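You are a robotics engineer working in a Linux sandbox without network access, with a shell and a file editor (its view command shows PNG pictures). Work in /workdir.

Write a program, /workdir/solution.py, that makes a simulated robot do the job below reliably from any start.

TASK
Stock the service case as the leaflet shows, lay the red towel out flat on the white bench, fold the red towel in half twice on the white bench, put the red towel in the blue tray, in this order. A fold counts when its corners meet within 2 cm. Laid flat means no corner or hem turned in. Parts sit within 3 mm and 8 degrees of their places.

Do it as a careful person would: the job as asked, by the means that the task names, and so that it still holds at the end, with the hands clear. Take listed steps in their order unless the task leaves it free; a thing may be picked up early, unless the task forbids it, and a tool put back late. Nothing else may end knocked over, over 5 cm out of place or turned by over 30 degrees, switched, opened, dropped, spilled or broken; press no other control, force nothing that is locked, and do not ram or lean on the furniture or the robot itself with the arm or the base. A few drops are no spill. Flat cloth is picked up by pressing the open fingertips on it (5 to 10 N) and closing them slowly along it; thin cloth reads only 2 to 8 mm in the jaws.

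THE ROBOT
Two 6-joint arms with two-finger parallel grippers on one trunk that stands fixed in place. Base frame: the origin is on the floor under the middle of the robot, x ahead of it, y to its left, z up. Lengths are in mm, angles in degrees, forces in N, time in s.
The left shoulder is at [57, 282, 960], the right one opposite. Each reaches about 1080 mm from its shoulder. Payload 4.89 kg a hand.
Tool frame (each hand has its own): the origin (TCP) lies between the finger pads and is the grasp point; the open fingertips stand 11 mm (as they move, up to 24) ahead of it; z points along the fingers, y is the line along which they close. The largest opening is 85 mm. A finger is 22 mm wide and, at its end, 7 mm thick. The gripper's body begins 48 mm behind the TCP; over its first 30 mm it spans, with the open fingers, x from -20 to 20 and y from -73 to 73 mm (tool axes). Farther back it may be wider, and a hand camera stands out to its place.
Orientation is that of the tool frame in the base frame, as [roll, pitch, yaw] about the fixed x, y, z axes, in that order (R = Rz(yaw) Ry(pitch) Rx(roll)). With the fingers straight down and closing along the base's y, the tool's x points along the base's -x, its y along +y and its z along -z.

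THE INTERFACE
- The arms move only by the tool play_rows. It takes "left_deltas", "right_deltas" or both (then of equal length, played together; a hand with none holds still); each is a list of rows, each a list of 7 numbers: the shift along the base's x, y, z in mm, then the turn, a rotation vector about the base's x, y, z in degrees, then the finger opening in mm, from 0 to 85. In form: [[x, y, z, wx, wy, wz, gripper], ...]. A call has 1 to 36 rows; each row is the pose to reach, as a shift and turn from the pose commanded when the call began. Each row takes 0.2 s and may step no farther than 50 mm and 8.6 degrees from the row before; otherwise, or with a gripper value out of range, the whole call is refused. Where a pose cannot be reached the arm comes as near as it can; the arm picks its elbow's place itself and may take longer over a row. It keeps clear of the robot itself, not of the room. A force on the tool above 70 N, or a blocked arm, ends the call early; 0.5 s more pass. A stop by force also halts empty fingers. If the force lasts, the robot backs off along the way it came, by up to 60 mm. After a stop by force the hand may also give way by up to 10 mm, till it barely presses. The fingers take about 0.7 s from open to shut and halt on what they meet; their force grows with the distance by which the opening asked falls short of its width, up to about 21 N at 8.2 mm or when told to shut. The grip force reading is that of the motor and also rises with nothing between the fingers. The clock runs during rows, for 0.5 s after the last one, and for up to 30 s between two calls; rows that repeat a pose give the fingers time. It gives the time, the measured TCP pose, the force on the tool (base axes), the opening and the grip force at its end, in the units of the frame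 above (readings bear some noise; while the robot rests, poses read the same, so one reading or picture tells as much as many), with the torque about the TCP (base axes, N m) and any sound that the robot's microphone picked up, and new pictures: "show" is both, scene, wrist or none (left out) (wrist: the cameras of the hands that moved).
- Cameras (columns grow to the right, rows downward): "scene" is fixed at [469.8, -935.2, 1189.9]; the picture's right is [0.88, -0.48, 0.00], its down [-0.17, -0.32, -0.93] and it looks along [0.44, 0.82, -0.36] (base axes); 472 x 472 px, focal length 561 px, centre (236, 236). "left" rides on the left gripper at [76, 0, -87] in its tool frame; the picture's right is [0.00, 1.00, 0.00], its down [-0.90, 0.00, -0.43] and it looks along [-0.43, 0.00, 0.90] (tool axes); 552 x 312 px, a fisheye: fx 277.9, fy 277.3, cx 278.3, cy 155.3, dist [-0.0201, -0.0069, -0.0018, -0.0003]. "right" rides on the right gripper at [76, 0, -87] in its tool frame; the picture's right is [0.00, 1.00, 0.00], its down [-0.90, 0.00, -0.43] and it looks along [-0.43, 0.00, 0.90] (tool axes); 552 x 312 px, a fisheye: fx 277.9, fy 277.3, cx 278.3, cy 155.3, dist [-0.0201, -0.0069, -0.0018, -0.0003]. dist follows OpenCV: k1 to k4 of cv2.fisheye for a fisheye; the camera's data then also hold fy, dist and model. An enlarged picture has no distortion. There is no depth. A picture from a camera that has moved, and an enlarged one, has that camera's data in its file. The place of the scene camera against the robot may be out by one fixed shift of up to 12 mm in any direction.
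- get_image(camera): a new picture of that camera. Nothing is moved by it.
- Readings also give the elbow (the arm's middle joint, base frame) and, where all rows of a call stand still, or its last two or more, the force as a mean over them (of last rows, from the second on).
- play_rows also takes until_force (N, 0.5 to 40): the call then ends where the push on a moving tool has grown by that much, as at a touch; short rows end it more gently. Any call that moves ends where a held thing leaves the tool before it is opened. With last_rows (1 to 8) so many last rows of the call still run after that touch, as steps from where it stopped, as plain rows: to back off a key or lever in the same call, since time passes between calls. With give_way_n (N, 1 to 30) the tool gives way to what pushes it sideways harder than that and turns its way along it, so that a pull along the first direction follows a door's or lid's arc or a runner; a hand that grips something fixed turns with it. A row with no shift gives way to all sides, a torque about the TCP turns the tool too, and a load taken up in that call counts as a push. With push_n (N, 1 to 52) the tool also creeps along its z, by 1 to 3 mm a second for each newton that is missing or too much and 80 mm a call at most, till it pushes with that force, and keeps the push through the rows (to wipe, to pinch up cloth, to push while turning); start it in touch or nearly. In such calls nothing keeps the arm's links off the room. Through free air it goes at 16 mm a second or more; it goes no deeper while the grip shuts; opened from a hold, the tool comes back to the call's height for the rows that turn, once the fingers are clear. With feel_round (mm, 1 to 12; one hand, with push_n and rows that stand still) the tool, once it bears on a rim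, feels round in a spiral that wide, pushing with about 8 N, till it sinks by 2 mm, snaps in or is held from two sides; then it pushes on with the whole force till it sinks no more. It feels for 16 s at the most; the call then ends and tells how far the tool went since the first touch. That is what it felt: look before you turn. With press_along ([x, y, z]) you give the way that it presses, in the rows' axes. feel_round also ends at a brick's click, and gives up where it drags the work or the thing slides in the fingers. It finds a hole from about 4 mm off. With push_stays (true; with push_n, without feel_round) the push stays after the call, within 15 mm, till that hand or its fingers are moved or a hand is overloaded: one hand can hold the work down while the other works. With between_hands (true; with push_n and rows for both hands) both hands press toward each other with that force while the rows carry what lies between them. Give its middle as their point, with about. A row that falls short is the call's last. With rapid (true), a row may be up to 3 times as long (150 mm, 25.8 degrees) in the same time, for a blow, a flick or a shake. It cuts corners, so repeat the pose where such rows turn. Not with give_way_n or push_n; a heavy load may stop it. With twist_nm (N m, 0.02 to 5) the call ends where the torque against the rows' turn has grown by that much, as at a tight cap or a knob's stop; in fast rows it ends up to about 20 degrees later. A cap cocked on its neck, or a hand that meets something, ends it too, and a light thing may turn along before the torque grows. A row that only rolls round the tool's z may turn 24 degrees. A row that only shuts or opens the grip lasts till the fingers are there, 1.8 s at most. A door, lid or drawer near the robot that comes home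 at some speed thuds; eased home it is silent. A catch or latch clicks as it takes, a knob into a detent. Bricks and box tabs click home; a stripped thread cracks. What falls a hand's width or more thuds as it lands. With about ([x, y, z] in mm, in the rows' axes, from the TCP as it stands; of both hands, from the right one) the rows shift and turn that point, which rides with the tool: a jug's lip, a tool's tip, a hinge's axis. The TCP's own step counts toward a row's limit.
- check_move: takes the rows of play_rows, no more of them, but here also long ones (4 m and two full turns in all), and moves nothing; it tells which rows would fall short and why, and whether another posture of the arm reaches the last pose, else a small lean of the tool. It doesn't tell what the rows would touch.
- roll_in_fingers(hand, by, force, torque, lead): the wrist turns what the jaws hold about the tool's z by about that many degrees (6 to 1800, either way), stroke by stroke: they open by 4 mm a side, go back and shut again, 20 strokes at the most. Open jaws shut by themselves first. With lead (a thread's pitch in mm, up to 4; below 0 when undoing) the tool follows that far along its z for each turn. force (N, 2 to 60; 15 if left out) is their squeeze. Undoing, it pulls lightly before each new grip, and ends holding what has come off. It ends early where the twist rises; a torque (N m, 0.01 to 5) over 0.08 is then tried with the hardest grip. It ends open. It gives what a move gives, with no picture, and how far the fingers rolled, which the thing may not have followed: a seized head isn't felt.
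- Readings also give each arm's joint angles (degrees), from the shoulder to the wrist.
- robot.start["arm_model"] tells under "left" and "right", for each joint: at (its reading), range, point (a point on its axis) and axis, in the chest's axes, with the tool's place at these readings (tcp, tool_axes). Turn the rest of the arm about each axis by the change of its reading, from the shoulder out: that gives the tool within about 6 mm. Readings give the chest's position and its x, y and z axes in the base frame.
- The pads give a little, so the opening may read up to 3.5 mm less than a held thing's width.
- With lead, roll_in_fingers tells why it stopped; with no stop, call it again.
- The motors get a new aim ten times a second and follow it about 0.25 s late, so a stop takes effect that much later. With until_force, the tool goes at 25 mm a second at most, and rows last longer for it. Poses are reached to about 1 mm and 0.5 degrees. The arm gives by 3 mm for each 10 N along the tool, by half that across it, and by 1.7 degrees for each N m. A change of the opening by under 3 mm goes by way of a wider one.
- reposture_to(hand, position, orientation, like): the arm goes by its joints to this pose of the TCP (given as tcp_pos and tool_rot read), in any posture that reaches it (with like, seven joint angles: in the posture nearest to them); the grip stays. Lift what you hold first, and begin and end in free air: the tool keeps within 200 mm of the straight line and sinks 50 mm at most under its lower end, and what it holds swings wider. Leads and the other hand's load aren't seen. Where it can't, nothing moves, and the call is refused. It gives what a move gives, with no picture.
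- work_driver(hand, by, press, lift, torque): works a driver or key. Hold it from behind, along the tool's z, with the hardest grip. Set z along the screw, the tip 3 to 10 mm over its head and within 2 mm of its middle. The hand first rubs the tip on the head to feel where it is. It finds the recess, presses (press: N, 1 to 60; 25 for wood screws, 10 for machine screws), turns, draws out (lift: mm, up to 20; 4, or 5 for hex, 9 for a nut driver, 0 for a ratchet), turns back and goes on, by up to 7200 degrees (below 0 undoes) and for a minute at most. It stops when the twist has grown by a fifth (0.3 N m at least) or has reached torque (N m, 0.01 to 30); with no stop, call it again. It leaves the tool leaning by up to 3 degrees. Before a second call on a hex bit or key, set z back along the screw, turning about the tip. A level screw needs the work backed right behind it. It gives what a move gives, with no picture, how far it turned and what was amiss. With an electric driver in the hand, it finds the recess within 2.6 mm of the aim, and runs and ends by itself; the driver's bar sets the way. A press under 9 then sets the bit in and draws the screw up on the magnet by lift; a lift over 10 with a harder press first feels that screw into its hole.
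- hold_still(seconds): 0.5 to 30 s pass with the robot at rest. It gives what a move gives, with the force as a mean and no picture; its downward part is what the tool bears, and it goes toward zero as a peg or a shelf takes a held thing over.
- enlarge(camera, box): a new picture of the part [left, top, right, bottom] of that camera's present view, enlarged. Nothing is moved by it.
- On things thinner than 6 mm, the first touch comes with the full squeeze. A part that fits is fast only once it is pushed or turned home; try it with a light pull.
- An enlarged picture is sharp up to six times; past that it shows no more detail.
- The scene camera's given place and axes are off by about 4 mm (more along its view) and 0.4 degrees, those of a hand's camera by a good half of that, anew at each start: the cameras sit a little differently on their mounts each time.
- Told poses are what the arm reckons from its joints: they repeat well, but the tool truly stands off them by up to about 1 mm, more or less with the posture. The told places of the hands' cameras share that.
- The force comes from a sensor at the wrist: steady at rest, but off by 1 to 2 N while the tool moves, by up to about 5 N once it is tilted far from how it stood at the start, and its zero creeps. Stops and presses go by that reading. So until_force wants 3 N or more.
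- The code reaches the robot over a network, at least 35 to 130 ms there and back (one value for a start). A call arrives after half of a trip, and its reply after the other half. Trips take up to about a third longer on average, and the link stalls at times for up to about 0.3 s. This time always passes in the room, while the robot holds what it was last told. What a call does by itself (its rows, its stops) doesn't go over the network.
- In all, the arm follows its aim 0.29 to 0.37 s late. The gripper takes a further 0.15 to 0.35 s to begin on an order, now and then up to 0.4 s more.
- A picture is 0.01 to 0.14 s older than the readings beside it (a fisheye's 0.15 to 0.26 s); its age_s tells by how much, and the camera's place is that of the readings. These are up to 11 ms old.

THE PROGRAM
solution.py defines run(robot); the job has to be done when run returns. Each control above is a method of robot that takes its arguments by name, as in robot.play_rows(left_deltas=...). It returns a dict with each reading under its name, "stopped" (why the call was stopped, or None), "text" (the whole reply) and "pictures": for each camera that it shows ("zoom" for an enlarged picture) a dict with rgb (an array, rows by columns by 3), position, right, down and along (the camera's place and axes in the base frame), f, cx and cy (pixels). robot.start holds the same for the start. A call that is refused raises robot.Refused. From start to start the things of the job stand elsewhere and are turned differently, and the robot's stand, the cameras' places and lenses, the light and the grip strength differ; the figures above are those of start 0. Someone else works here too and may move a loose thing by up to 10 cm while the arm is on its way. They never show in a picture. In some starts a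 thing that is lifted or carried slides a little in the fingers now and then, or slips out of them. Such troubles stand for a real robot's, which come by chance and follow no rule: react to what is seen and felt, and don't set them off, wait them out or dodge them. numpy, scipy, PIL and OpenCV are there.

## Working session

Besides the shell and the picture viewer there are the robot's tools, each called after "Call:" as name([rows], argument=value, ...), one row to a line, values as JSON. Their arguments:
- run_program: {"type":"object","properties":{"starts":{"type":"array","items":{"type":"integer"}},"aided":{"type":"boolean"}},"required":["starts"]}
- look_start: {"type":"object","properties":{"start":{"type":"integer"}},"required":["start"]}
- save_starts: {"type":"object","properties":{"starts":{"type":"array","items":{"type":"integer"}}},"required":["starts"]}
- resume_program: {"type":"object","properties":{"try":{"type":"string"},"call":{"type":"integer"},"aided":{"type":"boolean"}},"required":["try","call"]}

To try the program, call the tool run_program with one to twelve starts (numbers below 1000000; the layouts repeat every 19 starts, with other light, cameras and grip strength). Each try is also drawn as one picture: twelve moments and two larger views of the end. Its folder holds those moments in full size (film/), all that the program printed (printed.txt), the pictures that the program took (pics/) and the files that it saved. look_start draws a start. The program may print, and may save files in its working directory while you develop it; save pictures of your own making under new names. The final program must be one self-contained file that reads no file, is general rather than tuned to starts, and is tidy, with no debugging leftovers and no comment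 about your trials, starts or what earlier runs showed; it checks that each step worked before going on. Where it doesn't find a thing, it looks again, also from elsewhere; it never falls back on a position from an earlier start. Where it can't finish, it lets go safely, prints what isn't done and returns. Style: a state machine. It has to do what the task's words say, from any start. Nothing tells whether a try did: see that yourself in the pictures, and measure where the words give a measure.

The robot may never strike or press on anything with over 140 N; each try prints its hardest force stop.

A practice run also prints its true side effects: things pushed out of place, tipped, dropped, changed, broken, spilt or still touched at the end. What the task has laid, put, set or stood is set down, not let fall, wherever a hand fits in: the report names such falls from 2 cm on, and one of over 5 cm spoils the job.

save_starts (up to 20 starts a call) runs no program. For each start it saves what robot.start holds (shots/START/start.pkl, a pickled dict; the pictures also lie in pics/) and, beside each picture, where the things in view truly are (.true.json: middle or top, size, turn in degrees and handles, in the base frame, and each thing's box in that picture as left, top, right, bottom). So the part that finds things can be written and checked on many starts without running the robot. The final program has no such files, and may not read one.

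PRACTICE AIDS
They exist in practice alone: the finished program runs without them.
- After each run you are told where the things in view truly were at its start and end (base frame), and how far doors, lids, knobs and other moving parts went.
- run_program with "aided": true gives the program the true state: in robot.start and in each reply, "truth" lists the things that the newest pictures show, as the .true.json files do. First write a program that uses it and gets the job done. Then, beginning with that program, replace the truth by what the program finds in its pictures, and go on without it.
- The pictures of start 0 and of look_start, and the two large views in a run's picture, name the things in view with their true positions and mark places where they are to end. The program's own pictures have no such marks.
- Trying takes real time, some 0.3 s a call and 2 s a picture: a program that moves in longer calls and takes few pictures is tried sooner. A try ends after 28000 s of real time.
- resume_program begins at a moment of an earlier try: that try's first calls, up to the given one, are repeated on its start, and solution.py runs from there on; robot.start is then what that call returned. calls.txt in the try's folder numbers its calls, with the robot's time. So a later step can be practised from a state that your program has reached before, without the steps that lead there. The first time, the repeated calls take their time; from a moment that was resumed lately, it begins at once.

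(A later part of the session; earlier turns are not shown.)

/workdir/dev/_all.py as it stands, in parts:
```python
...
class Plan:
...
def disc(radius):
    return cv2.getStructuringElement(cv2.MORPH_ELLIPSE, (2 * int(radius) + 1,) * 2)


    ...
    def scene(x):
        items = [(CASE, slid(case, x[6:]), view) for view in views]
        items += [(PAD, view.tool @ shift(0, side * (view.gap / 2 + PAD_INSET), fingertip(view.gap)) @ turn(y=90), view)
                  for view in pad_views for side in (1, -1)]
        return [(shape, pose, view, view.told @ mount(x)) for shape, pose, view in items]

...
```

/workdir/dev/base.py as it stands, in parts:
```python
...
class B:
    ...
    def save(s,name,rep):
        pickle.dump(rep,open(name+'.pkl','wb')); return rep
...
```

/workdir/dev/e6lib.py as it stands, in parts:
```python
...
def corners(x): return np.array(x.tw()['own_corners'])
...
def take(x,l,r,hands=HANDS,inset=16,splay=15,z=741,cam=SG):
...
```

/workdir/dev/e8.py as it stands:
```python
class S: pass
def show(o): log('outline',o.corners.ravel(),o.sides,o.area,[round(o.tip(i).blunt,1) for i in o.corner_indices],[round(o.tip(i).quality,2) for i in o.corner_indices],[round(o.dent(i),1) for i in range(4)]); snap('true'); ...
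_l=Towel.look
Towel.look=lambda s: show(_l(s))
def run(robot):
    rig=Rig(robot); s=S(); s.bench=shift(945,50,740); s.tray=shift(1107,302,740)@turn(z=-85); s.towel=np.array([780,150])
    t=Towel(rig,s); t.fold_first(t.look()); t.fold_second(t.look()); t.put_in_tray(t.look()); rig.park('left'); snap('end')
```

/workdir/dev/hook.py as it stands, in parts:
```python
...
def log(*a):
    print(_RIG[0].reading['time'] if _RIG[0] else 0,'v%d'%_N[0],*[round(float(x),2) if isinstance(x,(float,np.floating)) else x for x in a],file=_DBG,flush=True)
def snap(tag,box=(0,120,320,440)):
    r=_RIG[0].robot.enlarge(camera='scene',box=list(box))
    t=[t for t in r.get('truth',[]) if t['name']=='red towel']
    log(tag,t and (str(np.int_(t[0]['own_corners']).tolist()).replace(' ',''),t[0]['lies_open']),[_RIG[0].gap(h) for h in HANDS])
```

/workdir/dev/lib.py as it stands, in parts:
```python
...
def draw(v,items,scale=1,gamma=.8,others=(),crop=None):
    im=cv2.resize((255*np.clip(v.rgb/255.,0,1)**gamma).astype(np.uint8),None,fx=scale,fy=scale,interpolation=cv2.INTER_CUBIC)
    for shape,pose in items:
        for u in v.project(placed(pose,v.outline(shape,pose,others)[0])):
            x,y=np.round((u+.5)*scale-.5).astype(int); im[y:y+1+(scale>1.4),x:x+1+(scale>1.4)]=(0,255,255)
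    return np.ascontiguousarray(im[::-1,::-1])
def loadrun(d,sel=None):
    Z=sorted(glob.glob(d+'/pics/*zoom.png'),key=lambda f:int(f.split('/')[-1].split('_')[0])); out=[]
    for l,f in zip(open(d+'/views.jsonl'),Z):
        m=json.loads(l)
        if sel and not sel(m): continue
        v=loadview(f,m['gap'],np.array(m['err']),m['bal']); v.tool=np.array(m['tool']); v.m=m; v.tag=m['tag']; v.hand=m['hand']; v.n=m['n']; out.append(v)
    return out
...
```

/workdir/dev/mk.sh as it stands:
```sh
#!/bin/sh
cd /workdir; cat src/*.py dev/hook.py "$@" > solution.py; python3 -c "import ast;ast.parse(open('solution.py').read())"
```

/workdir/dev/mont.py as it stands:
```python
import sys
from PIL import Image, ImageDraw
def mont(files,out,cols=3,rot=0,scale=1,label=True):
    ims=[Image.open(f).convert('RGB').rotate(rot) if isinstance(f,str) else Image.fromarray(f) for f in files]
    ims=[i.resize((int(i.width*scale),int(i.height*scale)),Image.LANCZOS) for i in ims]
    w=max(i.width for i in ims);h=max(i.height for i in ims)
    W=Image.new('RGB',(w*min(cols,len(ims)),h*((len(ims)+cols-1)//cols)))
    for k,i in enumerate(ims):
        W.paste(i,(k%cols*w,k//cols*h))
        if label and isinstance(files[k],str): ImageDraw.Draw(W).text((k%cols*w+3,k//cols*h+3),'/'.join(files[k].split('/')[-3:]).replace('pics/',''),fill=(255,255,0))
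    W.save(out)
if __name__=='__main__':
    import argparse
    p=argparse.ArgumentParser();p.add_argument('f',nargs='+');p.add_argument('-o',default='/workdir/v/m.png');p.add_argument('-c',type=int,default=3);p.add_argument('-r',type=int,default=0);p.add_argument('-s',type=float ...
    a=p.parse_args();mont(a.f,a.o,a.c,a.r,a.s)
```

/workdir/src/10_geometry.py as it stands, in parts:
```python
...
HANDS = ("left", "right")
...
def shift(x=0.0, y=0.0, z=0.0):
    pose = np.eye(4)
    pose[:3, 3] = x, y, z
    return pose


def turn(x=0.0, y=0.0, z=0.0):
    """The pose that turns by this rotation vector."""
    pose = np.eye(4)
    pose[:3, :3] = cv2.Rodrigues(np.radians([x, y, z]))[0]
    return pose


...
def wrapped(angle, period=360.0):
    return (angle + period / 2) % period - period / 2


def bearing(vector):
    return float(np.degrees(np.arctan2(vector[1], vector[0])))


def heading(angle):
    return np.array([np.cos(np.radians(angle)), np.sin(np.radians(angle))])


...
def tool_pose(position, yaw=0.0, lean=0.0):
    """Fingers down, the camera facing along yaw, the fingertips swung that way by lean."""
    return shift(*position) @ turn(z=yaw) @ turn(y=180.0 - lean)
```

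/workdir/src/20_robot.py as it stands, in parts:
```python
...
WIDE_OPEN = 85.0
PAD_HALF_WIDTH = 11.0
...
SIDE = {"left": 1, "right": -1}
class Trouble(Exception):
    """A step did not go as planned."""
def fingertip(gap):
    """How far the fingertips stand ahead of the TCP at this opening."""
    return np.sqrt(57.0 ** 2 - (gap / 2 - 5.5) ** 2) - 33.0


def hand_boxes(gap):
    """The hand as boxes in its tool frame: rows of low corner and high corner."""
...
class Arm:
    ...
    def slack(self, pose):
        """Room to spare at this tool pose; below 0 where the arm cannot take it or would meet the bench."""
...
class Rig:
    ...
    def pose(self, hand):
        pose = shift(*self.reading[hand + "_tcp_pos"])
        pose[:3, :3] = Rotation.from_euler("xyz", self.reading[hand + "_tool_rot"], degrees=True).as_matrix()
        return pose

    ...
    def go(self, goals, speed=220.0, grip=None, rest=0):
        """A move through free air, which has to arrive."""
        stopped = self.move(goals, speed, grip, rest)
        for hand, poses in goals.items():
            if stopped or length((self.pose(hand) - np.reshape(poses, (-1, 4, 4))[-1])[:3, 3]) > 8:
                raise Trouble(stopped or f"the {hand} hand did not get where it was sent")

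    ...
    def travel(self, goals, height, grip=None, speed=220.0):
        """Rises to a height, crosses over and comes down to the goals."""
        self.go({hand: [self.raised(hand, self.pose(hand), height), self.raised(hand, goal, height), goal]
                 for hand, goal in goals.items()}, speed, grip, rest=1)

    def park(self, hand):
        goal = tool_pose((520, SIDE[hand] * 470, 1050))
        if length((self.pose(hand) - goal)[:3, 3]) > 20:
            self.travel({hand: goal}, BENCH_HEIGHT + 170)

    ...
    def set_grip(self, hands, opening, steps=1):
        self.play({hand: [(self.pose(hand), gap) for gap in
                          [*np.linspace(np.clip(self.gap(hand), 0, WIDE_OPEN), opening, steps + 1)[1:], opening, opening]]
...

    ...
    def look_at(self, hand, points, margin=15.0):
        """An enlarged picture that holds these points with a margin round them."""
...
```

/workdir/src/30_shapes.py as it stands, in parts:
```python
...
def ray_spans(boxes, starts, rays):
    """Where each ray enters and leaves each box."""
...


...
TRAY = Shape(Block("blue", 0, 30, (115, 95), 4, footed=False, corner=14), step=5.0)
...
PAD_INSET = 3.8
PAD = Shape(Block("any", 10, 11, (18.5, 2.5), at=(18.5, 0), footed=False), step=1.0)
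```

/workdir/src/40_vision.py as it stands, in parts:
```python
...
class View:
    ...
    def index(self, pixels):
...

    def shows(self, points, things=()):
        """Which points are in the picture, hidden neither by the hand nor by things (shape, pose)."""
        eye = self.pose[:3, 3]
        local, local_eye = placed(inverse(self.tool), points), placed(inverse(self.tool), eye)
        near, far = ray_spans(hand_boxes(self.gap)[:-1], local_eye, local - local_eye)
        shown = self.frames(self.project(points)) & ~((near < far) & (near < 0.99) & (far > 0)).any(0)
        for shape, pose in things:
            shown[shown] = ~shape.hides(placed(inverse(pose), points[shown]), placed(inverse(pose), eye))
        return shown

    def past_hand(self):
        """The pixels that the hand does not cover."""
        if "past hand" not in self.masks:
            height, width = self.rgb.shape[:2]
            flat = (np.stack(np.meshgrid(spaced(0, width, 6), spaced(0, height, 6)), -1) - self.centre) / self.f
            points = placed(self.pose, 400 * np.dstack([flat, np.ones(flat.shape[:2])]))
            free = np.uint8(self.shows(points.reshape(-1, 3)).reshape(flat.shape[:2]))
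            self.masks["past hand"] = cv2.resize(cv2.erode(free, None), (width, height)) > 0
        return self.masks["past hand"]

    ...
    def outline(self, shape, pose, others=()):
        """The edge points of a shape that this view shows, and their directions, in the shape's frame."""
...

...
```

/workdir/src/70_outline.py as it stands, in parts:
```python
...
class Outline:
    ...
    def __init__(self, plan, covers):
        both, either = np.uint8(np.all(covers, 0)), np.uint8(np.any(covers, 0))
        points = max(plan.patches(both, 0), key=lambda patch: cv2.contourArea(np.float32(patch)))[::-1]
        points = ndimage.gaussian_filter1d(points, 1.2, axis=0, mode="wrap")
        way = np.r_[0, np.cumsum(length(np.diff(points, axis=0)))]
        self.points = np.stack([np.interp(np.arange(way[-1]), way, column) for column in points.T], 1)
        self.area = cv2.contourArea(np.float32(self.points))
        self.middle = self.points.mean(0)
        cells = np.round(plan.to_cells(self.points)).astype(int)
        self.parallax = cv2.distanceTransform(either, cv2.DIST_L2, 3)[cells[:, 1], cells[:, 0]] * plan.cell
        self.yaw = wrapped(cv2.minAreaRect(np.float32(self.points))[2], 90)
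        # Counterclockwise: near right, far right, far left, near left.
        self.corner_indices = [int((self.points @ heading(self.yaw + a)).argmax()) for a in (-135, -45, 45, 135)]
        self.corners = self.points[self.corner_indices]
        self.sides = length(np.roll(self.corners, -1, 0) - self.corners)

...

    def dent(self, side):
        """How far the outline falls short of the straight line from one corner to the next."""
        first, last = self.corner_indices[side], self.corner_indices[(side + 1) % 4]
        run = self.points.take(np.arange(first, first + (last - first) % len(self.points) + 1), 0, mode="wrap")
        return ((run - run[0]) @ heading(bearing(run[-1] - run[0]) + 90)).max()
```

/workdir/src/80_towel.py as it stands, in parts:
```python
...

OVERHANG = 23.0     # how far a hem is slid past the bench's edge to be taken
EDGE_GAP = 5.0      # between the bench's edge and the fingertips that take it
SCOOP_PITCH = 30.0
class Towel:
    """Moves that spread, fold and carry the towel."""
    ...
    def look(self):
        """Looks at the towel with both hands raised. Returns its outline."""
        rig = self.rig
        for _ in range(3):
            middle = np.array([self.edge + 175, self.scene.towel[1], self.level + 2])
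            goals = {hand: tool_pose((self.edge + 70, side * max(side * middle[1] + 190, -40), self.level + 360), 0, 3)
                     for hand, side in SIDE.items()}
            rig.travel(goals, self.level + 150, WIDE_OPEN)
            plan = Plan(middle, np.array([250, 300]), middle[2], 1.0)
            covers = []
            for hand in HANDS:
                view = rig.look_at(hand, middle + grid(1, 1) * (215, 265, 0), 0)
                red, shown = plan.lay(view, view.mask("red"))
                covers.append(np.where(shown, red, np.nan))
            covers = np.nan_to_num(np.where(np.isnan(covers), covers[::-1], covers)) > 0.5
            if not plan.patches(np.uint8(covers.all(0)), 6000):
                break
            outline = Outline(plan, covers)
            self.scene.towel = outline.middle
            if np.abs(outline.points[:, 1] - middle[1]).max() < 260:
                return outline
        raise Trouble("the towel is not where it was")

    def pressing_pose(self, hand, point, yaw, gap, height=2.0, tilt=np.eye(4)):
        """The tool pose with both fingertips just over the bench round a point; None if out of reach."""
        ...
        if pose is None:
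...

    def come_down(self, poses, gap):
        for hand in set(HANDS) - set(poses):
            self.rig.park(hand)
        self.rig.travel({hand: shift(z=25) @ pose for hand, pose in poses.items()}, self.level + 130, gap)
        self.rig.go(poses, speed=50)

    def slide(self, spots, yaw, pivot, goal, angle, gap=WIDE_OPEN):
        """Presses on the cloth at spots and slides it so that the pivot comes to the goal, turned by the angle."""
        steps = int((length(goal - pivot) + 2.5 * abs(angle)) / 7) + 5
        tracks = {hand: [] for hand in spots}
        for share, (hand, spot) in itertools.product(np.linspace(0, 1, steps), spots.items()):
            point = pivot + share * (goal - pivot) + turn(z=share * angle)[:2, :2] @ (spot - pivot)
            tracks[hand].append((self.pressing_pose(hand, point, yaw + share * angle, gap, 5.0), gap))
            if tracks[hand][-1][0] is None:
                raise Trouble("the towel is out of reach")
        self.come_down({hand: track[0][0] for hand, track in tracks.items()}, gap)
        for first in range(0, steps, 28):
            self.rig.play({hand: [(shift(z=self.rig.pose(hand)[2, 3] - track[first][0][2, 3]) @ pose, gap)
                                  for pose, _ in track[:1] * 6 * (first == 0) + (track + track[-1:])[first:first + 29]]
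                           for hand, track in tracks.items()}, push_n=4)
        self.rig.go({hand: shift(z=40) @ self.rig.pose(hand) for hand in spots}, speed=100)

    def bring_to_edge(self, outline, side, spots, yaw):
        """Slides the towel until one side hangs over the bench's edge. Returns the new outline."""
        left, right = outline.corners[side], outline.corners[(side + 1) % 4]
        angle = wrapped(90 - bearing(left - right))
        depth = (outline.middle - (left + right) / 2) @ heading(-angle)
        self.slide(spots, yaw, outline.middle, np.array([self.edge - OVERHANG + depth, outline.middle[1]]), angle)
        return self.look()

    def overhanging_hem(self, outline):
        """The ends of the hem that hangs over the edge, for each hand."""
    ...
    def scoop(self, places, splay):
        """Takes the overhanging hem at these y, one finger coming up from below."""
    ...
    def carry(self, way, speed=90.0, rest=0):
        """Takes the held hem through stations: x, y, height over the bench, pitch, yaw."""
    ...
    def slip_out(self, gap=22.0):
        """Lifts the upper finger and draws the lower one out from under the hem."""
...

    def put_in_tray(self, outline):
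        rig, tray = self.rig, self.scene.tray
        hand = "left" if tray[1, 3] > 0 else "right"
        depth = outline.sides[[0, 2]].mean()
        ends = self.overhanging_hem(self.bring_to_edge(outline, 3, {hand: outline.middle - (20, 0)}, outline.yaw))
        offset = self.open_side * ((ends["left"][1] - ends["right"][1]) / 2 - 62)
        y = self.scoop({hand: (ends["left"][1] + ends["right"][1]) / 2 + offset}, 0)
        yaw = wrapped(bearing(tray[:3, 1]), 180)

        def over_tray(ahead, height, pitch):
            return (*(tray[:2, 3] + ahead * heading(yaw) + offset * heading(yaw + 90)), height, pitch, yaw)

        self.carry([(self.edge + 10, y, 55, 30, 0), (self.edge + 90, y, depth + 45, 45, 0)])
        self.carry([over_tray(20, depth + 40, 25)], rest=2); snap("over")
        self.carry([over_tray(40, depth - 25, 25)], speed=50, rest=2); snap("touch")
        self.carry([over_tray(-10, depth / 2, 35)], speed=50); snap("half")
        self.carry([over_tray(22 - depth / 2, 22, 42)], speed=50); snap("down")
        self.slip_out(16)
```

Call:
resume_program(try="011_start1", call=34, aided=true)

```text
start 1: the program crashed; ended at 172 s after 34 calls; force stops 0; side effects: none; picture: runs/023_start1/film.png
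truly, at the start (base frame, mm): service case middle [914.0, -401.0, 756.0], turned 98.0 degrees; belt carton middle [660.0, -487.0, 775.0], turned -102.0 degrees; rod oil bottle middle [696.0, -93.0, 778.0], turned 159.0 degrees; swab tube middle [813.0, -169.0, 781.0], turned -68.0 degrees; spare feed motor middle [883.0, -123.0, 769.0], turned -146.0 degrees; grease pot middle [774.0, -358.0, 758.0], turned -99.0 degrees; fuse carton middle [648.0, -161.0, 760.0], turned 15.0 degrees; flanged idler middle [754.0, -468.0, 749.0], turned -153.0 degrees; idler spring middle [725.0, -166.0, 761.0], turned 46.0 degrees; small tape roll middle [713.0, -272.0, 749.0], turned 177.0 degrees; red towel middle [751.0, 323.0, 760.0], its own corners [[713.0, 338.0, 741.0], [693.0, 201.0, 742.0], [776.0, 234.0, 776.0], [816.0, 439.0, 741.0]], 34% lying open; white bench top [945.0, 50.0, 740.0], turned -90.0 degrees; blue tray top [1107.0, 302.0, 744.0], turned -85.0 degrees; spring stand middle [655.0, -375.0, 749.0], turned 0.0 degrees
truly, at the end (base frame, mm): service case middle [914.0, -401.0, 756.0], turned 98.0 degrees; belt carton middle [660.0, -487.0, 775.0], turned -102.0 degrees; rod oil bottle middle [696.0, -93.0, 778.0], turned 159.0 degrees; swab tube middle [813.0, -169.0, 781.0], turned -68.0 degrees; spare feed motor middle [883.0, -123.0, 769.0], turned -146.0 degrees; grease pot middle [774.0, -358.0, 758.0], turned -99.0 degrees; fuse carton middle [648.0, -161.0, 760.0], turned 15.0 degrees; flanged idler middle [754.0, -468.0, 749.0], turned -153.0 degrees; idler spring middle [725.0, -166.0, 761.0], turned 46.0 degrees; small tape roll middle [713.0, -272.0, 749.0], turned 177.0 degrees; red towel middle [720.0, 160.0, 741.0], its own corners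 [[577.0, 237.0, 721.0], [582.0, 229.0, 723.0], [859.0, 250.0, 741.0], [860.0, 245.0, 743.0]], 49% lying open; white bench top [945.0, 50.0, 740.0], turned -90.0 degrees; blue tray top [1107.0, 302.0, 744.0], turned -85.0 degrees; blue tray middle [1107.0, 302.0, 755.0], turned -85.0 degrees
SHORT 172.3 ['left hand out of reach, approached as far as the arm can: row 4 (row 4: the arm would meet the other arm; short by 24.0 mm and 7.0 degrees)'] None
Traceback (most recent call last):
  File "solution.py", line 1157, in run
    t=Towel(rig,s); t.fold_first(t.look()); t.fold_second(t.look()); t.put_in_tray(t.look()); rig.park('left'); snap('end')
                                            ~~~~~~~~~~~~~^^^^^^^^^^
  File "solution.py", line 1084, in fold_second
    self.fold(self.bring_to_edge(outline, 1 - self.open_side, spots, outline.yaw), depth)
              ~~~~~~~~~~~~~~~~~~^^^^^^^^^^^^^^^^^^^^^^^^^^^^^^^^^^^^^^^^^^^^^^^^^
  File "solution.py", line 991, in bring_to_edge
    return self.look()
           ~~~~~~~~~^^
  File "solution.py", line 1154, in <lambda>
    Towel.look=lambda s: show(_l(s))
                              ~~^^^
  File "solution.py", line 939, in look
    rig.travel(goals, self.level + 150, WIDE_OPEN)
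    ~~~~~~~~~~^^^^^^^^^^^^^^^^^^^^^^^^^^^^^^^^^^^^
  File "solution.py", line 263, in travel
    self.go({hand: [self.raised(hand, self.pose(hand), height), self.raised(hand, goal, height), goal]
    ~~~~~~~^^^^^^^^^^^^^^^^^^^^^^^^^^^^^^^^^^^^^^^^^^^^^^^^^^^^^^^^^^^^^^^^^^^^^^^^^^^^^^^^^^^^^^^^^^^
  File "solution.py", line 252, in go
    raise Trouble(stopped or f"the {hand} hand did not get where it was sent")
<run_path>.Trouble: the left hand did not get where it was sent
```

```bash
cd /workdir && cat runs/023_start1/log.txt
```

```text
100.2 v2 outline [612.8  11.7 964.5   7.3 971.1 279.6 623.9 301.8] [351.7 272.4 347.9 290.3] 100584.19 [2.0, 5.5, 0.9, 1.0] [0.82, 0.36, 0.65, 0.69] [0.0, 63.0, 0.2, 0.0]
100.2 v2 true ('[[610,9,741],[953,2,741],[970,285,746],[619,303,741]]', 0.99) [84.8, 85.3]
113.3 v4 outline [580.4  14.  928.9  10.6 922.7 288.6 596.8 295.7] [348.5 278.  326.  282.1] 98357.81 [8.0, 6.6, 1.6, 0.9] [0.36, 0.44, 0.71, 0.71] [0.0, 2.0, 0.1, 4.5]
113.3 v4 true ('[[579,2,727],[921,8,741],[927,291,741],[592,297,717]]', 0.97) [84.8, 85.3]
141.9 v6 fold {'left': array([593.8, 296.6]), 'right': array([579. ,   3.7])} {'left': array([657. , 296.6]), 'right': array([647. ,  14.7])}
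154.0 v8 outline [629.   13.2 796.6   3.2 806.2 295.8 640.1 295.5] [167.9 292.8 166.1 282.6] 50251.91 [5.2, 0.9, 2.4, 7.6] [0.52, 0.56, 0.49, 0.04] [0.0, 0.0, 34.8, 0.5]
154.0 v8 true ('[[625,9,757],[633,18,750],[637,298,741],[641,298,743]]', 0.5) [85.3, 85.3]
```

```bash
cd /workdir && python3 dev/mont.py $(ls runs/023_start1/pics/*zoom.png) $(ls runs/023_start1/film/* | tail -1) -c 4 -s 0.6; ls runs/023_start1/film/
```

```text
00_93s.png
01_98s.png
02_103s.png
03_103s.png
04_109s.png
05_119s.png
06_133s.png
07_142s.png
08_154s.png
09_154s.png
10_167s.png
11_172s.png
```

View /workdir/v/m.png

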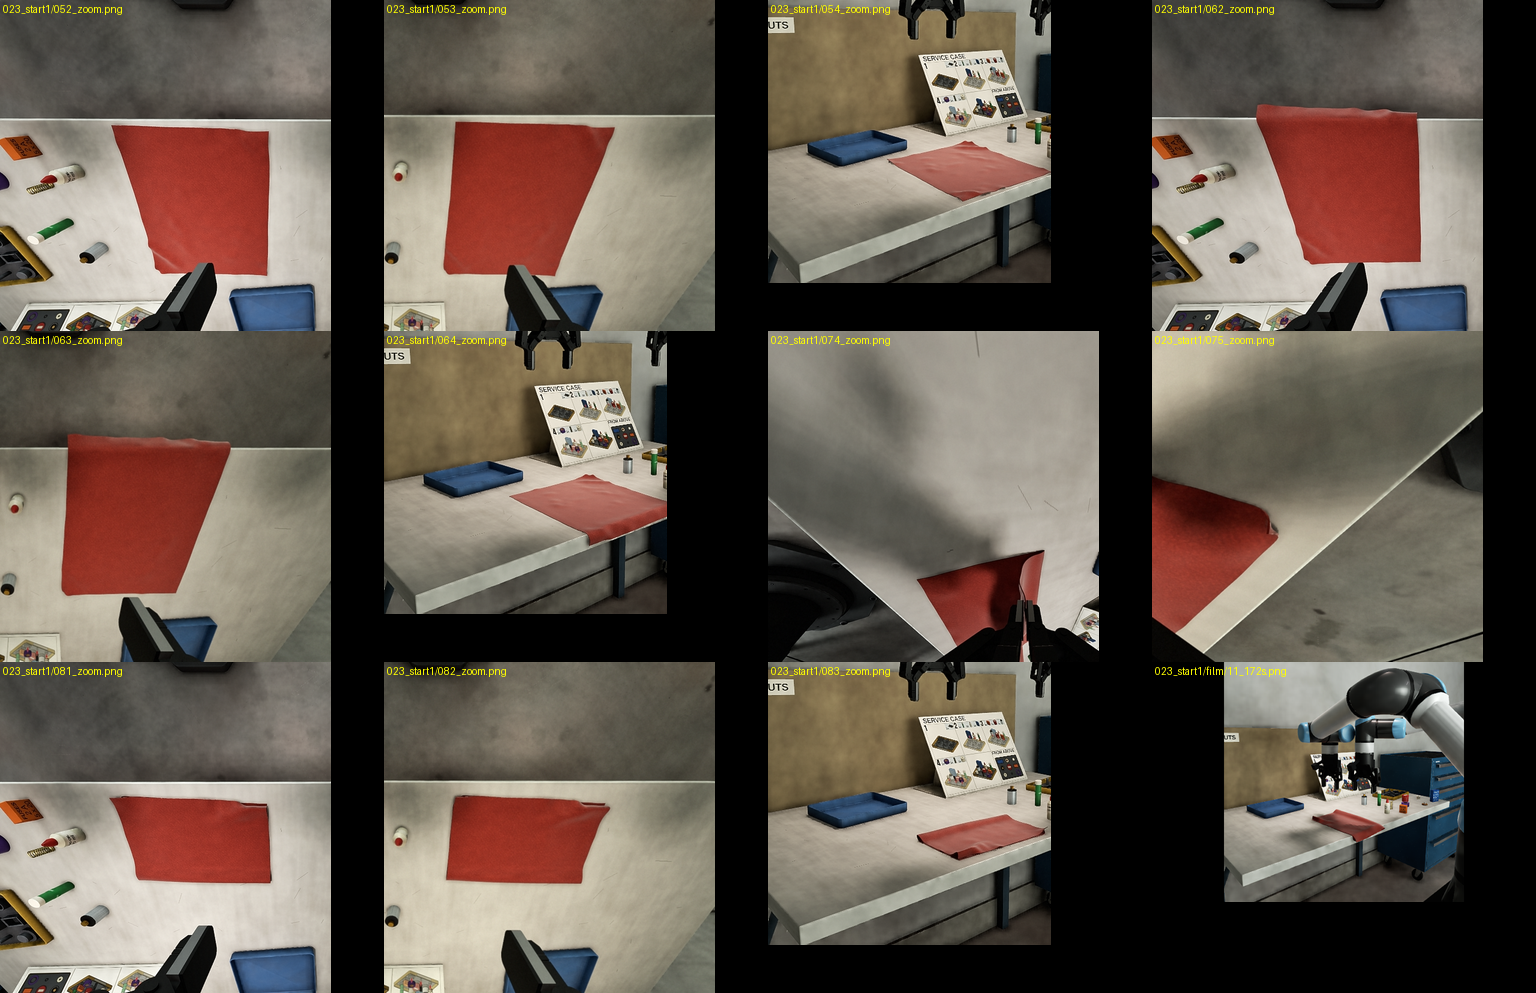

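```bash
cd /workdir && python3 - <<'EOF'
p='src/80_towel.py'; s=open(p).read()
s=s.replace("OVERHANG = 23.0","OVERHANG = 18.0").replace("EDGE_GAP = 5.0 ","EDGE_GAP = 2.0 ")
s=s.replace('''tool_pose((self.edge + 70, side * max(side * middle[1] + 190, -40), self.level + 360), 0, 3)''','''tool_pose((self.edge + 75, side * max(side * middle[1] + 190, -30), self.level + 365), 0, 3)''')
s=s.replace("rig.travel(goals, self.level + 150, WIDE_OPEN)","rig.travel(goals, self.level + 150, WIDE_OPEN)")
s=s.replace('''    def slide(self, spots, yaw, pivot, goal, angle, gap=WIDE_OPEN):''','''    def slide(self, spots, yaw, pivot, goal, angle=0.0, gap=WIDE_OPEN):''')
s=s.replace('''            tracks[hand].append((self.pressing_pose(hand, point, yaw + share * angle, gap, 5.0), gap))
''','''            facing = yaw + share * angle
            # The nearer hand leans back, out of the other arm's way.
            lean = np.clip(pivot[0] + share * (goal - pivot)[0] - point[0], 0, abs(angle)) / 4
            tilt = turn(*(-lean * heading(facing + 90)))
            tracks[hand].append((self.pressing_pose(hand, point, facing, gap, 5.0, tilt), gap))
''')
s=s.replace("def bring_to_edge(self, outline, side, spots, yaw):","def bring_to_edge(self, outline, side, spots):")
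s=s.replace('''        depth = (outline.middle - (left + right) / 2) @ heading(-angle)
        self.slide(spots, yaw,''','''        depth = np.percentile((outline.middle - outline.hem(side)) @ heading(-angle), 50)
        self.slide(spots, -angle,''')
s=s.replace("spots, outline.yaw)","spots)").replace("(20, 0)}, outline.yaw)","(20, 0)})")
open(p,'w').write(s)
p='src/70_outline.py'; s=open(p).read()
a=s.index('    def dent(')
s=s[:a]+'''    def hem(self, side):
        """The outline from one corner to the next."""
        first, last = self.corner_indices[side], self.corner_indices[(side + 1) % 4]
        return self.points.take(np.arange(first, first + (last - first) % len(self.points) + 1), 0, mode="wrap")

    def dent(self, side):
        """How far a hem falls short of the straight line between its corners."""
        hem = self.hem(side)
        return ((hem - hem[0]) @ heading(bearing(hem[-1] - hem[0]) + 90)).max()


'''
s=s.replace('''        both, either = np.uint8(np.all(covers, 0)), np.uint8(np.any(covers, 0))
''','''        covers = [cv2.morphologyEx(np.uint8(cover), cv2.MORPH_CLOSE, disc(3)) for cover in covers]
        both, either = np.min(covers, 0), np.max(covers, 0)
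''')
open(p,'w').write(s)
p='src/40_vision.py'; s=open(p).read()
s=s.replace("ray_spans(hand_boxes(self.gap)[:-1], local_eye","ray_spans(hand_boxes(self.gap)[:-1] + [[-margin], [margin]], local_eye")
s=s.replace("def shows(self, points, things=()):","def shows(self, points, things=(), margin=0.0):")
s=s.replace("self.shows(points.reshape(-1, 3))","self.shows(points.reshape(-1, 3), margin=2.0)")
open(p,'w').write(s)
EOF
dev/mk.sh dev/resume.py dev/e8.py
```

```text
(no output)
```

Call:
resume_program(try="011_start1", call=34, aided=true)

```text
start 1: the program ran to its end; ended at 271 s after 77 calls; force stops 0; side effects: none; picture: runs/024_start1/film.png
truly, at the start (base frame, mm): service case middle [914.0, -401.0, 756.0], turned 98.0 degrees; belt carton middle [660.0, -487.0, 775.0], turned -102.0 degrees; rod oil bottle middle [696.0, -93.0, 778.0], turned 159.0 degrees; swab tube middle [813.0, -169.0, 781.0], turned -68.0 degrees; spare feed motor middle [883.0, -123.0, 769.0], turned -146.0 degrees; grease pot middle [774.0, -358.0, 758.0], turned -99.0 degrees; fuse carton middle [648.0, -161.0, 760.0], turned 15.0 degrees; flanged idler middle [754.0, -468.0, 749.0], turned -153.0 degrees; idler spring middle [725.0, -166.0, 761.0], turned 46.0 degrees; small tape roll middle [713.0, -272.0, 749.0], turned 177.0 degrees; red towel middle [751.0, 323.0, 760.0], its own corners [[713.0, 338.0, 741.0], [693.0, 201.0, 742.0], [776.0, 234.0, 776.0], [816.0, 439.0, 741.0]], 34% lying open; white bench top [945.0, 50.0, 740.0], turned -90.0 degrees; blue tray top [1107.0, 302.0, 744.0], turned -85.0 degrees; spring stand middle [655.0, -375.0, 749.0], turned 0.0 degrees
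truly, at the end (base frame, mm): service case middle [914.0, -401.0, 756.0], turned 98.0 degrees; belt carton middle [660.0, -487.0, 775.0], turned -102.0 degrees; rod oil bottle middle [696.0, -93.0, 778.0], turned 159.0 degrees; swab tube middle [813.0, -169.0, 781.0], turned -68.0 degrees; spare feed motor middle [883.0, -123.0, 769.0], turned -146.0 degrees; grease pot middle [774.0, -358.0, 758.0], turned -99.0 degrees; fuse carton middle [648.0, -161.0, 760.0], turned 15.0 degrees; flanged idler middle [754.0, -468.0, 749.0], turned -153.0 degrees; idler spring middle [725.0, -166.0, 761.0], turned 46.0 degrees; small tape roll middle [713.0, -272.0, 749.0], turned 177.0 degrees; red towel middle [1107.0, 315.0, 758.0], its own corners [[1031.0, 375.0, 750.0], [1027.0, 375.0, 750.0], [1032.0, 375.0, 745.0], [1038.0, 356.0, 746.0]], 19% lying open; white bench top [945.0, 50.0, 740.0], turned -90.0 degrees; blue tray top [1107.0, 302.0, 744.0], turned -85.0 degrees; spring stand middle [655.0, -375.0, 749.0], turned 0.0 degrees
```

```bash
cd /workdir && cat runs/024_start1/log.txt
```

```text
100.2 v2 outline [612.5  12.4 967.7   9.9 969.2 281.8 622.5 301.6] [355.2 271.9 347.3 289.4] 99327.59 [3.3, 9.9, 1.5, 0.7] [0.73, 0.31, 0.78, 0.65] [0.0, 73.5, 0.0, 1.6]
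100.2 v2 true ('[[610,9,741],[953,2,741],[970,285,746],[619,303,741]]', 0.99) [84.8, 85.3]
113.1 v4 outline [583.8   8.  937.9  11.5 930.8 288.2 596.4 297.1] [354.2 276.7 334.4 289.4] 100149.05 [4.1, 4.3, 1.4, 0.6] [0.64, 0.39, 0.67, 0.74] [0.0, 39.6, 1.1, 0.0]
113.1 v4 true ('[[583,2,736],[929,8,741],[935,291,741],[589,297,727]]', 0.99) [84.8, 85.3]
141.3 v6 fold {'left': array([594. , 297.6]), 'right': array([583. ,   4.2])} {'left': array([635. , 295.6]), 'right': array([635. ,  13.2])}
153.3 v8 outline [620.2  12.  784.7   5.7 790.7 300.  617.2 299.6] [164.7 294.4 173.4 287.6] 50565.99 [8.8, 0.8, 2.5, 1.3] [0.34, 0.67, 0.51, 0.67] [0.0, 0.0, 0.0, 1.4]
153.3 v8 true ('[[618,8,756],[620,16,751],[619,298,741],[614,301,741]]', 0.51) [84.8, 85.3]
175.3 v10 outline [585.5  66.4 880.   75.6 870.6 249.  579.4 235. ] [294.6 173.6 291.5 168.7] 51020.09 [1.1, 1.7, 1.4, 5.2] [0.85, 0.71, 0.68, 0.59] [0.0, 2.0, 0.4, 0.8]
175.3 v10 true ('[[577,235,742],[580,230,740],[870,246,741],[873,251,742]]', 0.51) [84.8, 85.3]
201.1 v12 fold {'left': array([579. , 241.7]), 'right': array([584. ,  65.4])} {'left': array([640. , 243.7]), 'right': array([625. ,  82.4])}
213.2 v14 outline [609.9  76.6 754.7  68.8 765.  237.5 616.  247.4] [145.1 169.  149.2 170.9] 26506.04 [1.2, 2.1, 5.0, 7.4] [0.84, 0.71, 0.4, 0.43] [0.1, 0.0, 0.0, 0.0]
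213.2 v14 true ('[[616,247,749],[614,248,748],[621,250,742],[626,254,742]]', 0.26) [84.8, 85.3]
230.9 v16 outline [581.8  74.6 729.1  72.6 733.1 240.2 583.5 246.3] [147.3 167.7 149.7 171.7] 26521.86 [1.8, 2.2, 5.1, 8.0] [0.8, 0.67, 0.4, 0.38] [0.0, 0.0, 0.0, 0.7]
230.9 v16 true ('[[584,245,748],[582,247,748],[589,248,742],[594,253,742]]', 0.27) [84.8, 85.3]
255.2 v16 over ('[[1104,384,941],[1099,384,932],[1101,383,920],[1108,390,917]]', 0.12) [4.1, 85.3]
257.8 v16 touch ('[[1123,385,876],[1118,385,867],[1121,384,855],[1128,391,852]]', 0.12) [4.1, 85.3]
260.1 v16 half ('[[1073,380,822],[1065,372,808],[1067,356,796],[1066,362,783]]', 0.15) [4.1, 85.3]
262.3 v16 down ('[[1037,377,779],[1034,377,776],[1032,377,763],[1040,360,749]]', 0.17) [4.3, 85.3]
270.9 v16 end ('[[1031,375,750],[1027,375,750],[1032,375,745],[1038,356,746]]', 0.19) [16.4, 85.3]
```

```bash
cd /workdir && python3 dev/mont.py $(ls runs/024_start1/pics/*zoom.png | tail -5) $(ls runs/024_start1/pics/*zoom.png | tail -8 | head -1) -c 3 -s 0.8
```

```text
(no output)
```

View /workdir/v/m.png

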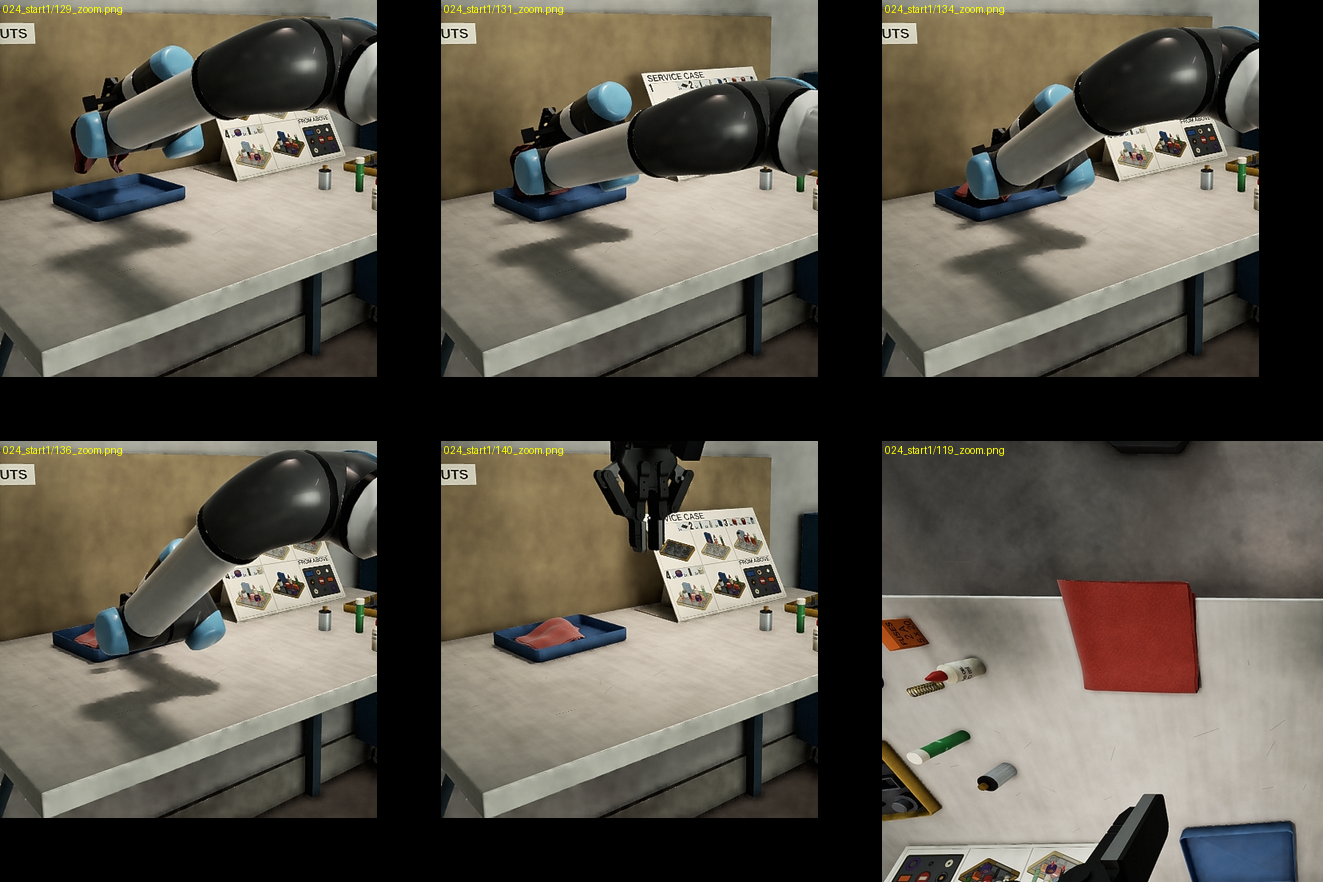

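```bash
cd /workdir && python3 - <<'EOF'
p='src/80_towel.py'; s=open(p).read()
a=s.index('    def put_in_tray(')
s=s[:a]+'''    def put_in_tray(self, outline):
        """Takes the folded towel by its longer open side and lays it in the tray, which stands near."""
        side = 3 if outline.sides[3] > outline.sides[0] else 1 + self.open_side
        depth = outline.sides[[side - 1, (side + 1) % 4]].mean()
        hand = "left" if outline.middle[1] > 0 else "right"
        ends = self.overhanging_hem(self.bring_to_edge(outline, side, {hand: outline.middle}))
        y = self.scoop({hand: end[1] - SIDE[hand] * 20 for hand, end in ends.items()}, 15)
        tray = self.scene.tray
        yaw = wrapped(bearing(tray[:3, 1]), 180)

        def over_tray(ahead, height, pitch):
            return (*(tray[:2, 3] + ahead * heading(yaw)), height, pitch, yaw)

        self.carry([(self.edge + 12, y, 50, 35, 0), (self.edge + 70, y, depth + 45, 75, 0),
                    over_tray(depth / 2 - 5, depth + 45, 75)], rest=3); snap("over")
        self.carry([over_tray(depth / 2 - 5, depth - 5, 75), over_tray(5, 0.65 * depth, 60),
                    over_tray(30 - depth / 2, 0.3 * depth, 50), over_tray(20 - depth / 2, 15, 50)], speed=50); snap("down")
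        self.slip_out(18)

    def move_tray(self, goal):
        """Slides the tray by one of its short walls, passing nearer the robot than what stands beside it."""
        rig, tray = self.rig, self.scene.tray
        goal = goal @ turn(z=180 * (goal[:3, 0] @ tray[:3, 0] < 0))
        nearer, farther = sorted((tray, goal), key=lambda pose: pose[0, 3])
        way = [tray, shift(x=max(nearer[0, 3] - farther[0, 3], -140)) @ farther, goal]
        wall = TRAY.pieces[0].half[0] - 2
        for lean, along, hand, end, facing in itertools.product(range(0, 41, 4), (0, 50), HANDS, (1, -1), (1, -1)):
            tips = (end * wall, -facing * along, 9 + PAD_HALF_WIDTH * np.sin(np.radians(lean)))
            grasp = tool_pose(tips, 90 * facing, lean) @ shift(z=-fingertip(4))
            if all(rig.arm[hand].slack(pose @ grasp) > 3 for pose in way):
                break
        else:
            raise Trouble("the tray is out of reach")
        log("tray", lean, along, hand, end, facing)
        self.come_down({hand: tray @ grasp}, 18)
        rig.set_grip([hand], 0)
        rig.go({hand: [shift(z=0.7) @ pose @ grasp for pose in way[1:]]}, speed=90, rest=1)
        rig.set_grip([hand], 14)
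        rig.go({hand: shift(z=50) @ rig.pose(hand)}, speed=100)
        self.scene.tray = goal


'''
s=s.replace("self.rig.travel({hand: shift(z=25) @ pose","self.rig.travel({hand: shift(z=35) @ pose")
open(p,'w').write(s)
EOF
sed -i '/^    t=Towel/d' dev/e8.py; sed -i 's/s.towel=np.array(\[780,150\])/s.towel=np.array([700,160])/' dev/e8.py; cat >> dev/e8.py <<'EOF'
    t=Towel(rig,s); t.open_side=1; home=s.tray; t.move_tray(shift(885,150,740)@turn(z=90)); t.put_in_tray(t.look()); t.move_tray(home); rig.go({'left':tool_pose((900,300,1000),0,10)},grip=85,rest=2); rig.look_at('left',home[:3,3],150); rig.park('left'); snap('end')
EOF
dev/mk.sh dev/resume.py dev/e8.py; grep -n " 21[0-4]\.[0-9] s" runs/024_start1/calls.txt
```

```text
82:82 213.2 s play_rows
83:83 213.3 s enlarge
84:84 213.4 s enlarge
85:85 213.6 s enlarge
```

Call:
resume_program(try="024_start1", call=82, aided=true)

```text
start 1: the program ran to its end; ended at 311 s after 41 calls; force stops 0; side effects: none; picture: runs/025_start1/film.png
truly, at the start (base frame, mm): service case middle [914.0, -401.0, 756.0], turned 98.0 degrees; belt carton middle [660.0, -487.0, 775.0], turned -102.0 degrees; rod oil bottle middle [696.0, -93.0, 778.0], turned 159.0 degrees; swab tube middle [813.0, -169.0, 781.0], turned -68.0 degrees; spare feed motor middle [883.0, -123.0, 769.0], turned -146.0 degrees; grease pot middle [774.0, -358.0, 758.0], turned -99.0 degrees; fuse carton middle [648.0, -161.0, 760.0], turned 15.0 degrees; flanged idler middle [754.0, -468.0, 749.0], turned -153.0 degrees; idler spring middle [725.0, -166.0, 761.0], turned 46.0 degrees; small tape roll middle [713.0, -272.0, 749.0], turned 177.0 degrees; red towel middle [751.0, 323.0, 760.0], its own corners [[713.0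, 338.0, 741.0], [693.0, 201.0, 742.0], [776.0, 234.0, 776.0], [816.0, 439.0, 741.0]], 34% lying open; white bench top [945.0, 50.0, 740.0], turned -90.0 degrees; blue tray top [1107.0, 302.0, 744.0], turned -85.0 degrees; spring stand middle [655.0, -375.0, 749.0], turned 0.0 degrees
truly, at the end (base frame, mm): service case middle [914.0, -401.0, 756.0], turned 98.0 degrees; belt carton middle [660.0, -487.0, 775.0], turned -102.0 degrees; rod oil bottle middle [696.0, -93.0, 778.0], turned 159.0 degrees; swab tube middle [813.0, -169.0, 781.0], turned -68.0 degrees; spare feed motor middle [883.0, -123.0, 769.0], turned -146.0 degrees; grease pot middle [774.0, -358.0, 758.0], turned -99.0 degrees; fuse carton middle [648.0, -161.0, 760.0], turned 15.0 degrees; flanged idler middle [754.0, -468.0, 749.0], turned -153.0 degrees; idler spring middle [725.0, -166.0, 761.0], turned 46.0 degrees; small tape roll middle [713.0, -272.0, 749.0], turned 177.0 degrees; red towel middle [1102.0, 300.0, 747.0], its own corners [[1030.0, 379.0, 754.0], [1026.0, 379.0, 754.0], [1029.0, 382.0, 747.0], [1031.0, 386.0, 747.0]], 27% lying open; white bench top [945.0, 50.0, 740.0], turned -90.0 degrees; blue tray top [1106.0, 301.0, 744.0], turned -85.0 degrees; spring stand middle [655.0, -375.0, 749.0], turned 0.0 degrees
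```

```bash
cd /workdir && cat runs/025_start1/log.txt; python3 dev/mont.py $(ls runs/025_start1/pics/*zoom.png | tail -4) -c 4 -s 0.7
```

```text
214.1 v0 tray 20 50 left -1 1
236.9 v2 outline [609.9  76.6 755.4  69.9 765.3 236.9 615.8 247.3] [145.6 167.3 149.9 170.7] 26317.25 [1.7, 2.8, 5.2, 7.4] [0.79, 0.65, 0.37, 0.41] [0.0, 0.0, 0.0, 0.5]
236.9 v2 true ('[[616,247,749],[614,248,748],[621,250,742],[626,254,742]]', 0.26) [85.3, 85.3]
254.6 v4 outline [580.4  73.6 727.2  71.1 732.3 239.  582.5 245.1] [146.8 168.  150.  171.6] 26537.68 [1.6, 2.2, 4.9, 7.6] [0.8, 0.68, 0.4, 0.41] [0.2, 0.0, 0.0, 0.1]
254.6 v4 true ('[[583,245,748],[581,246,747],[588,248,741],[593,252,741]]', 0.27) [85.3, 85.3]
273.0 v4 over ('[[950,233,946],[948,235,948],[949,235,940],[950,240,934]]', 0.06) [4.1, 4.1]
279.1 v4 down ('[[821,232,772],[819,235,774],[824,235,766],[827,240,761]]', 0.24) [4.3, 4.1]
282.3 v4 tray 20 50 left -1 1
311.1 v5 end ('[[1030,379,754],[1026,379,754],[1029,382,747],[1031,386,747]]', 0.27) [85.3, 18.1]
```

View /workdir/v/m.png

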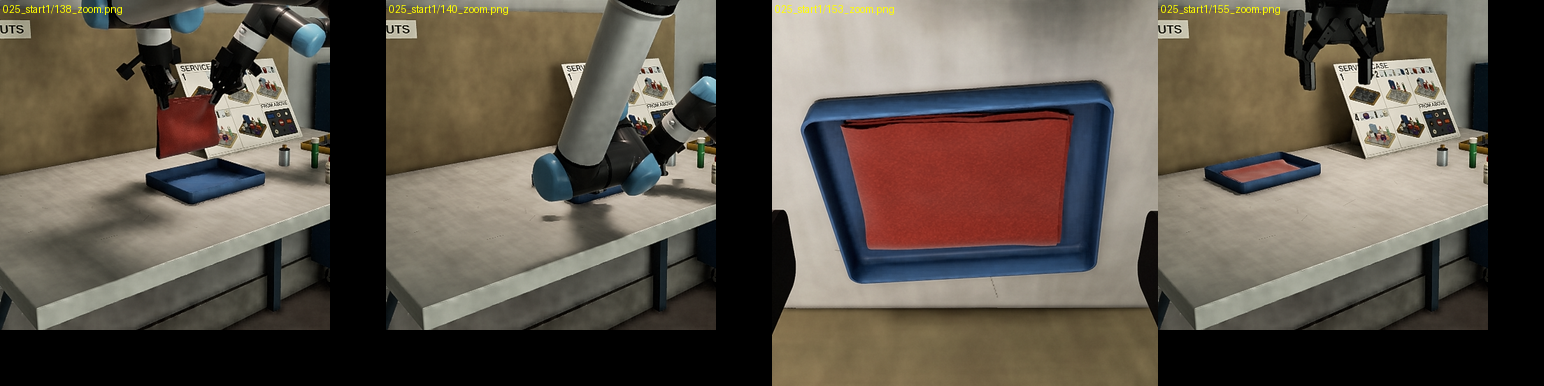

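```bash
cd /workdir && cat > dev/t5.py <<'EOF'
from lib import *
ims=[]
for d in ['runs/006_start5']:
    b,c,M=pickle.load(open(d+'/cal.pkl','rb'))
    for v in loadrun(d,lambda m:m['tag']=='pads' and m['hand']=='right'):
        v.pose=v.told@M; t=v.tool; v.tool=shift(z=900)@t
        im=draw(v,[(PAD,t@shift(0,s*(v.gap/2+PAD_INSET),fingertip(v.gap))@turn(y=90)) for s in(1,-1)],1.5,.5); ims.append(im); print(im.shape,v.gap,v.f)
h=max(i.shape[0] for i in ims)
Image.fromarray(np.hstack([np.pad(i,((0,h-i.shape[0]),(0,0),(0,0))) for i in ims[:2]])).save('v/m.png')
EOF
python3 dev/t5.py; python3 dev/t2.py 2>&1 | grep -v "per view"
```

```text
(828, 828, 3) 85.3 419.1
(828, 828, 3) 45.1 709.4
(828, 828, 3) 15.1 953.2
10 bench [947.34 -50.14] -0.1 case 0.85 [ 1.27 -3.12  0.    0.3 ] tray 0.66 [ 6.11  3.2  -0.    0.17] 1.4 2.2
   mount(tool) [3.44 1.74 3.22] [-0.06 -0.02 -0.23] [-1.59 -0.84 -3.44  0.48] 0.75 1.6
   pads y,inset,z [-0.53  1.22  1.7 ] [-0.76  0.8   1.51] [-0.71  0.56  1.6 ]
11 bench [ 944.88 -101.58] 0.1 case 0.67 [-0.66  0.64 -0.   -1.21] tray 0.64 [-0.09 -0.13 -0.   -1.04] 1.2 2.3
   mount(tool) [ 1.13  0.61 -2.75] [ 0.22 -0.29 -0.03] [ 1.02  0.82 -1.57 -0.39] 0.73 1.5
   pads y,inset,z [ 1.46 -0.23 -2.54] [ 1.49  0.03 -3.02] [-0.22 -1.64 -3.21]
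12 bench [ 943.89 -101.14] 0.2 case 0.79 [ 0.45  1.41  0.   -0.23] tray 0.63 [ -3.15   0.91  -0.   179.68] 1.1 2.0
   mount(tool) [-1.32  0.31  1.99] [ 0.17  0.2  -0.12] [ 0.38  1.56  0.41 -0.14] 0.72 1.5
   pads y,inset,z [ 1.44 -0.06 -0.71] [ 1.38  0.14 -0.13] [ 0.57 -0.66  0.37]
18 bench [943.39  51.55] 0.2 case 0.72 [-2.22 -2.19 -0.    0.06] tray 0.64 [-1.73 -1.34  0.   -0.37] 1.1 2.1
   mount(tool) [ 0.49 -0.45  0.58] [0.24 0.01 0.17] [-0.97 -1.19  1.3  -0.22] 0.73 1.4
   pads y,inset,z [-0.58  0.87 -2.42] [-0.48  0.57 -2.67] [-0.44  0.51  1.02]
19 bench [943.24  51.88] -0.1 case 0.77 [-2.65  0.9   0.   -0.74] tray 0.29 [24.78 20.1   0.   89.61] 1.1 2.0
   mount(tool) [-0.82  1.16  4.41] [ 0.13 -0.32 -0.01] [-0.09  0.84 -3.1  -0.61] 0.66 1.3
   pads y,inset,z [1.15 0.91 1.15] [1.18 0.62 1.01] [1.2  0.49 1.06]
5 bench [944.9 148.4] -0.2 case 0.81 [-1.88 -1.27  0.   -0.33] tray 0.65 [   2.34   -2.36    0.   -179.87] 1.2 1.9
   mount(tool) [-0.9   0.7   3.04] [0.05 0.05 0.09] [-1.2  -0.8  -0.71 -0.25] 0.74 1.4
   pads y,inset,z [ 0.12  1.11 -0.33] [ 0.13  0.85 -0.44] [ 0.15  0.59 -0.32]
8 bench [944.23  49.78] 0.0 case 0.8 [-1.26 -1.09  0.    0.2 ] tray 0.64 [-0.83  1.91  0.   -0.11] 1.1 2.0
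   mount(tool) [-0.63  1.37  0.13] [ 0.19 -0.32  0.05] [ 0.55 -0.69  1.98  0.08] 0.7 1.4
   pads y,inset,z [-0.27 -0.5   0.69] [-0.37 -0.13 -0.1 ] [-0.39  0.11 -2.26]
```

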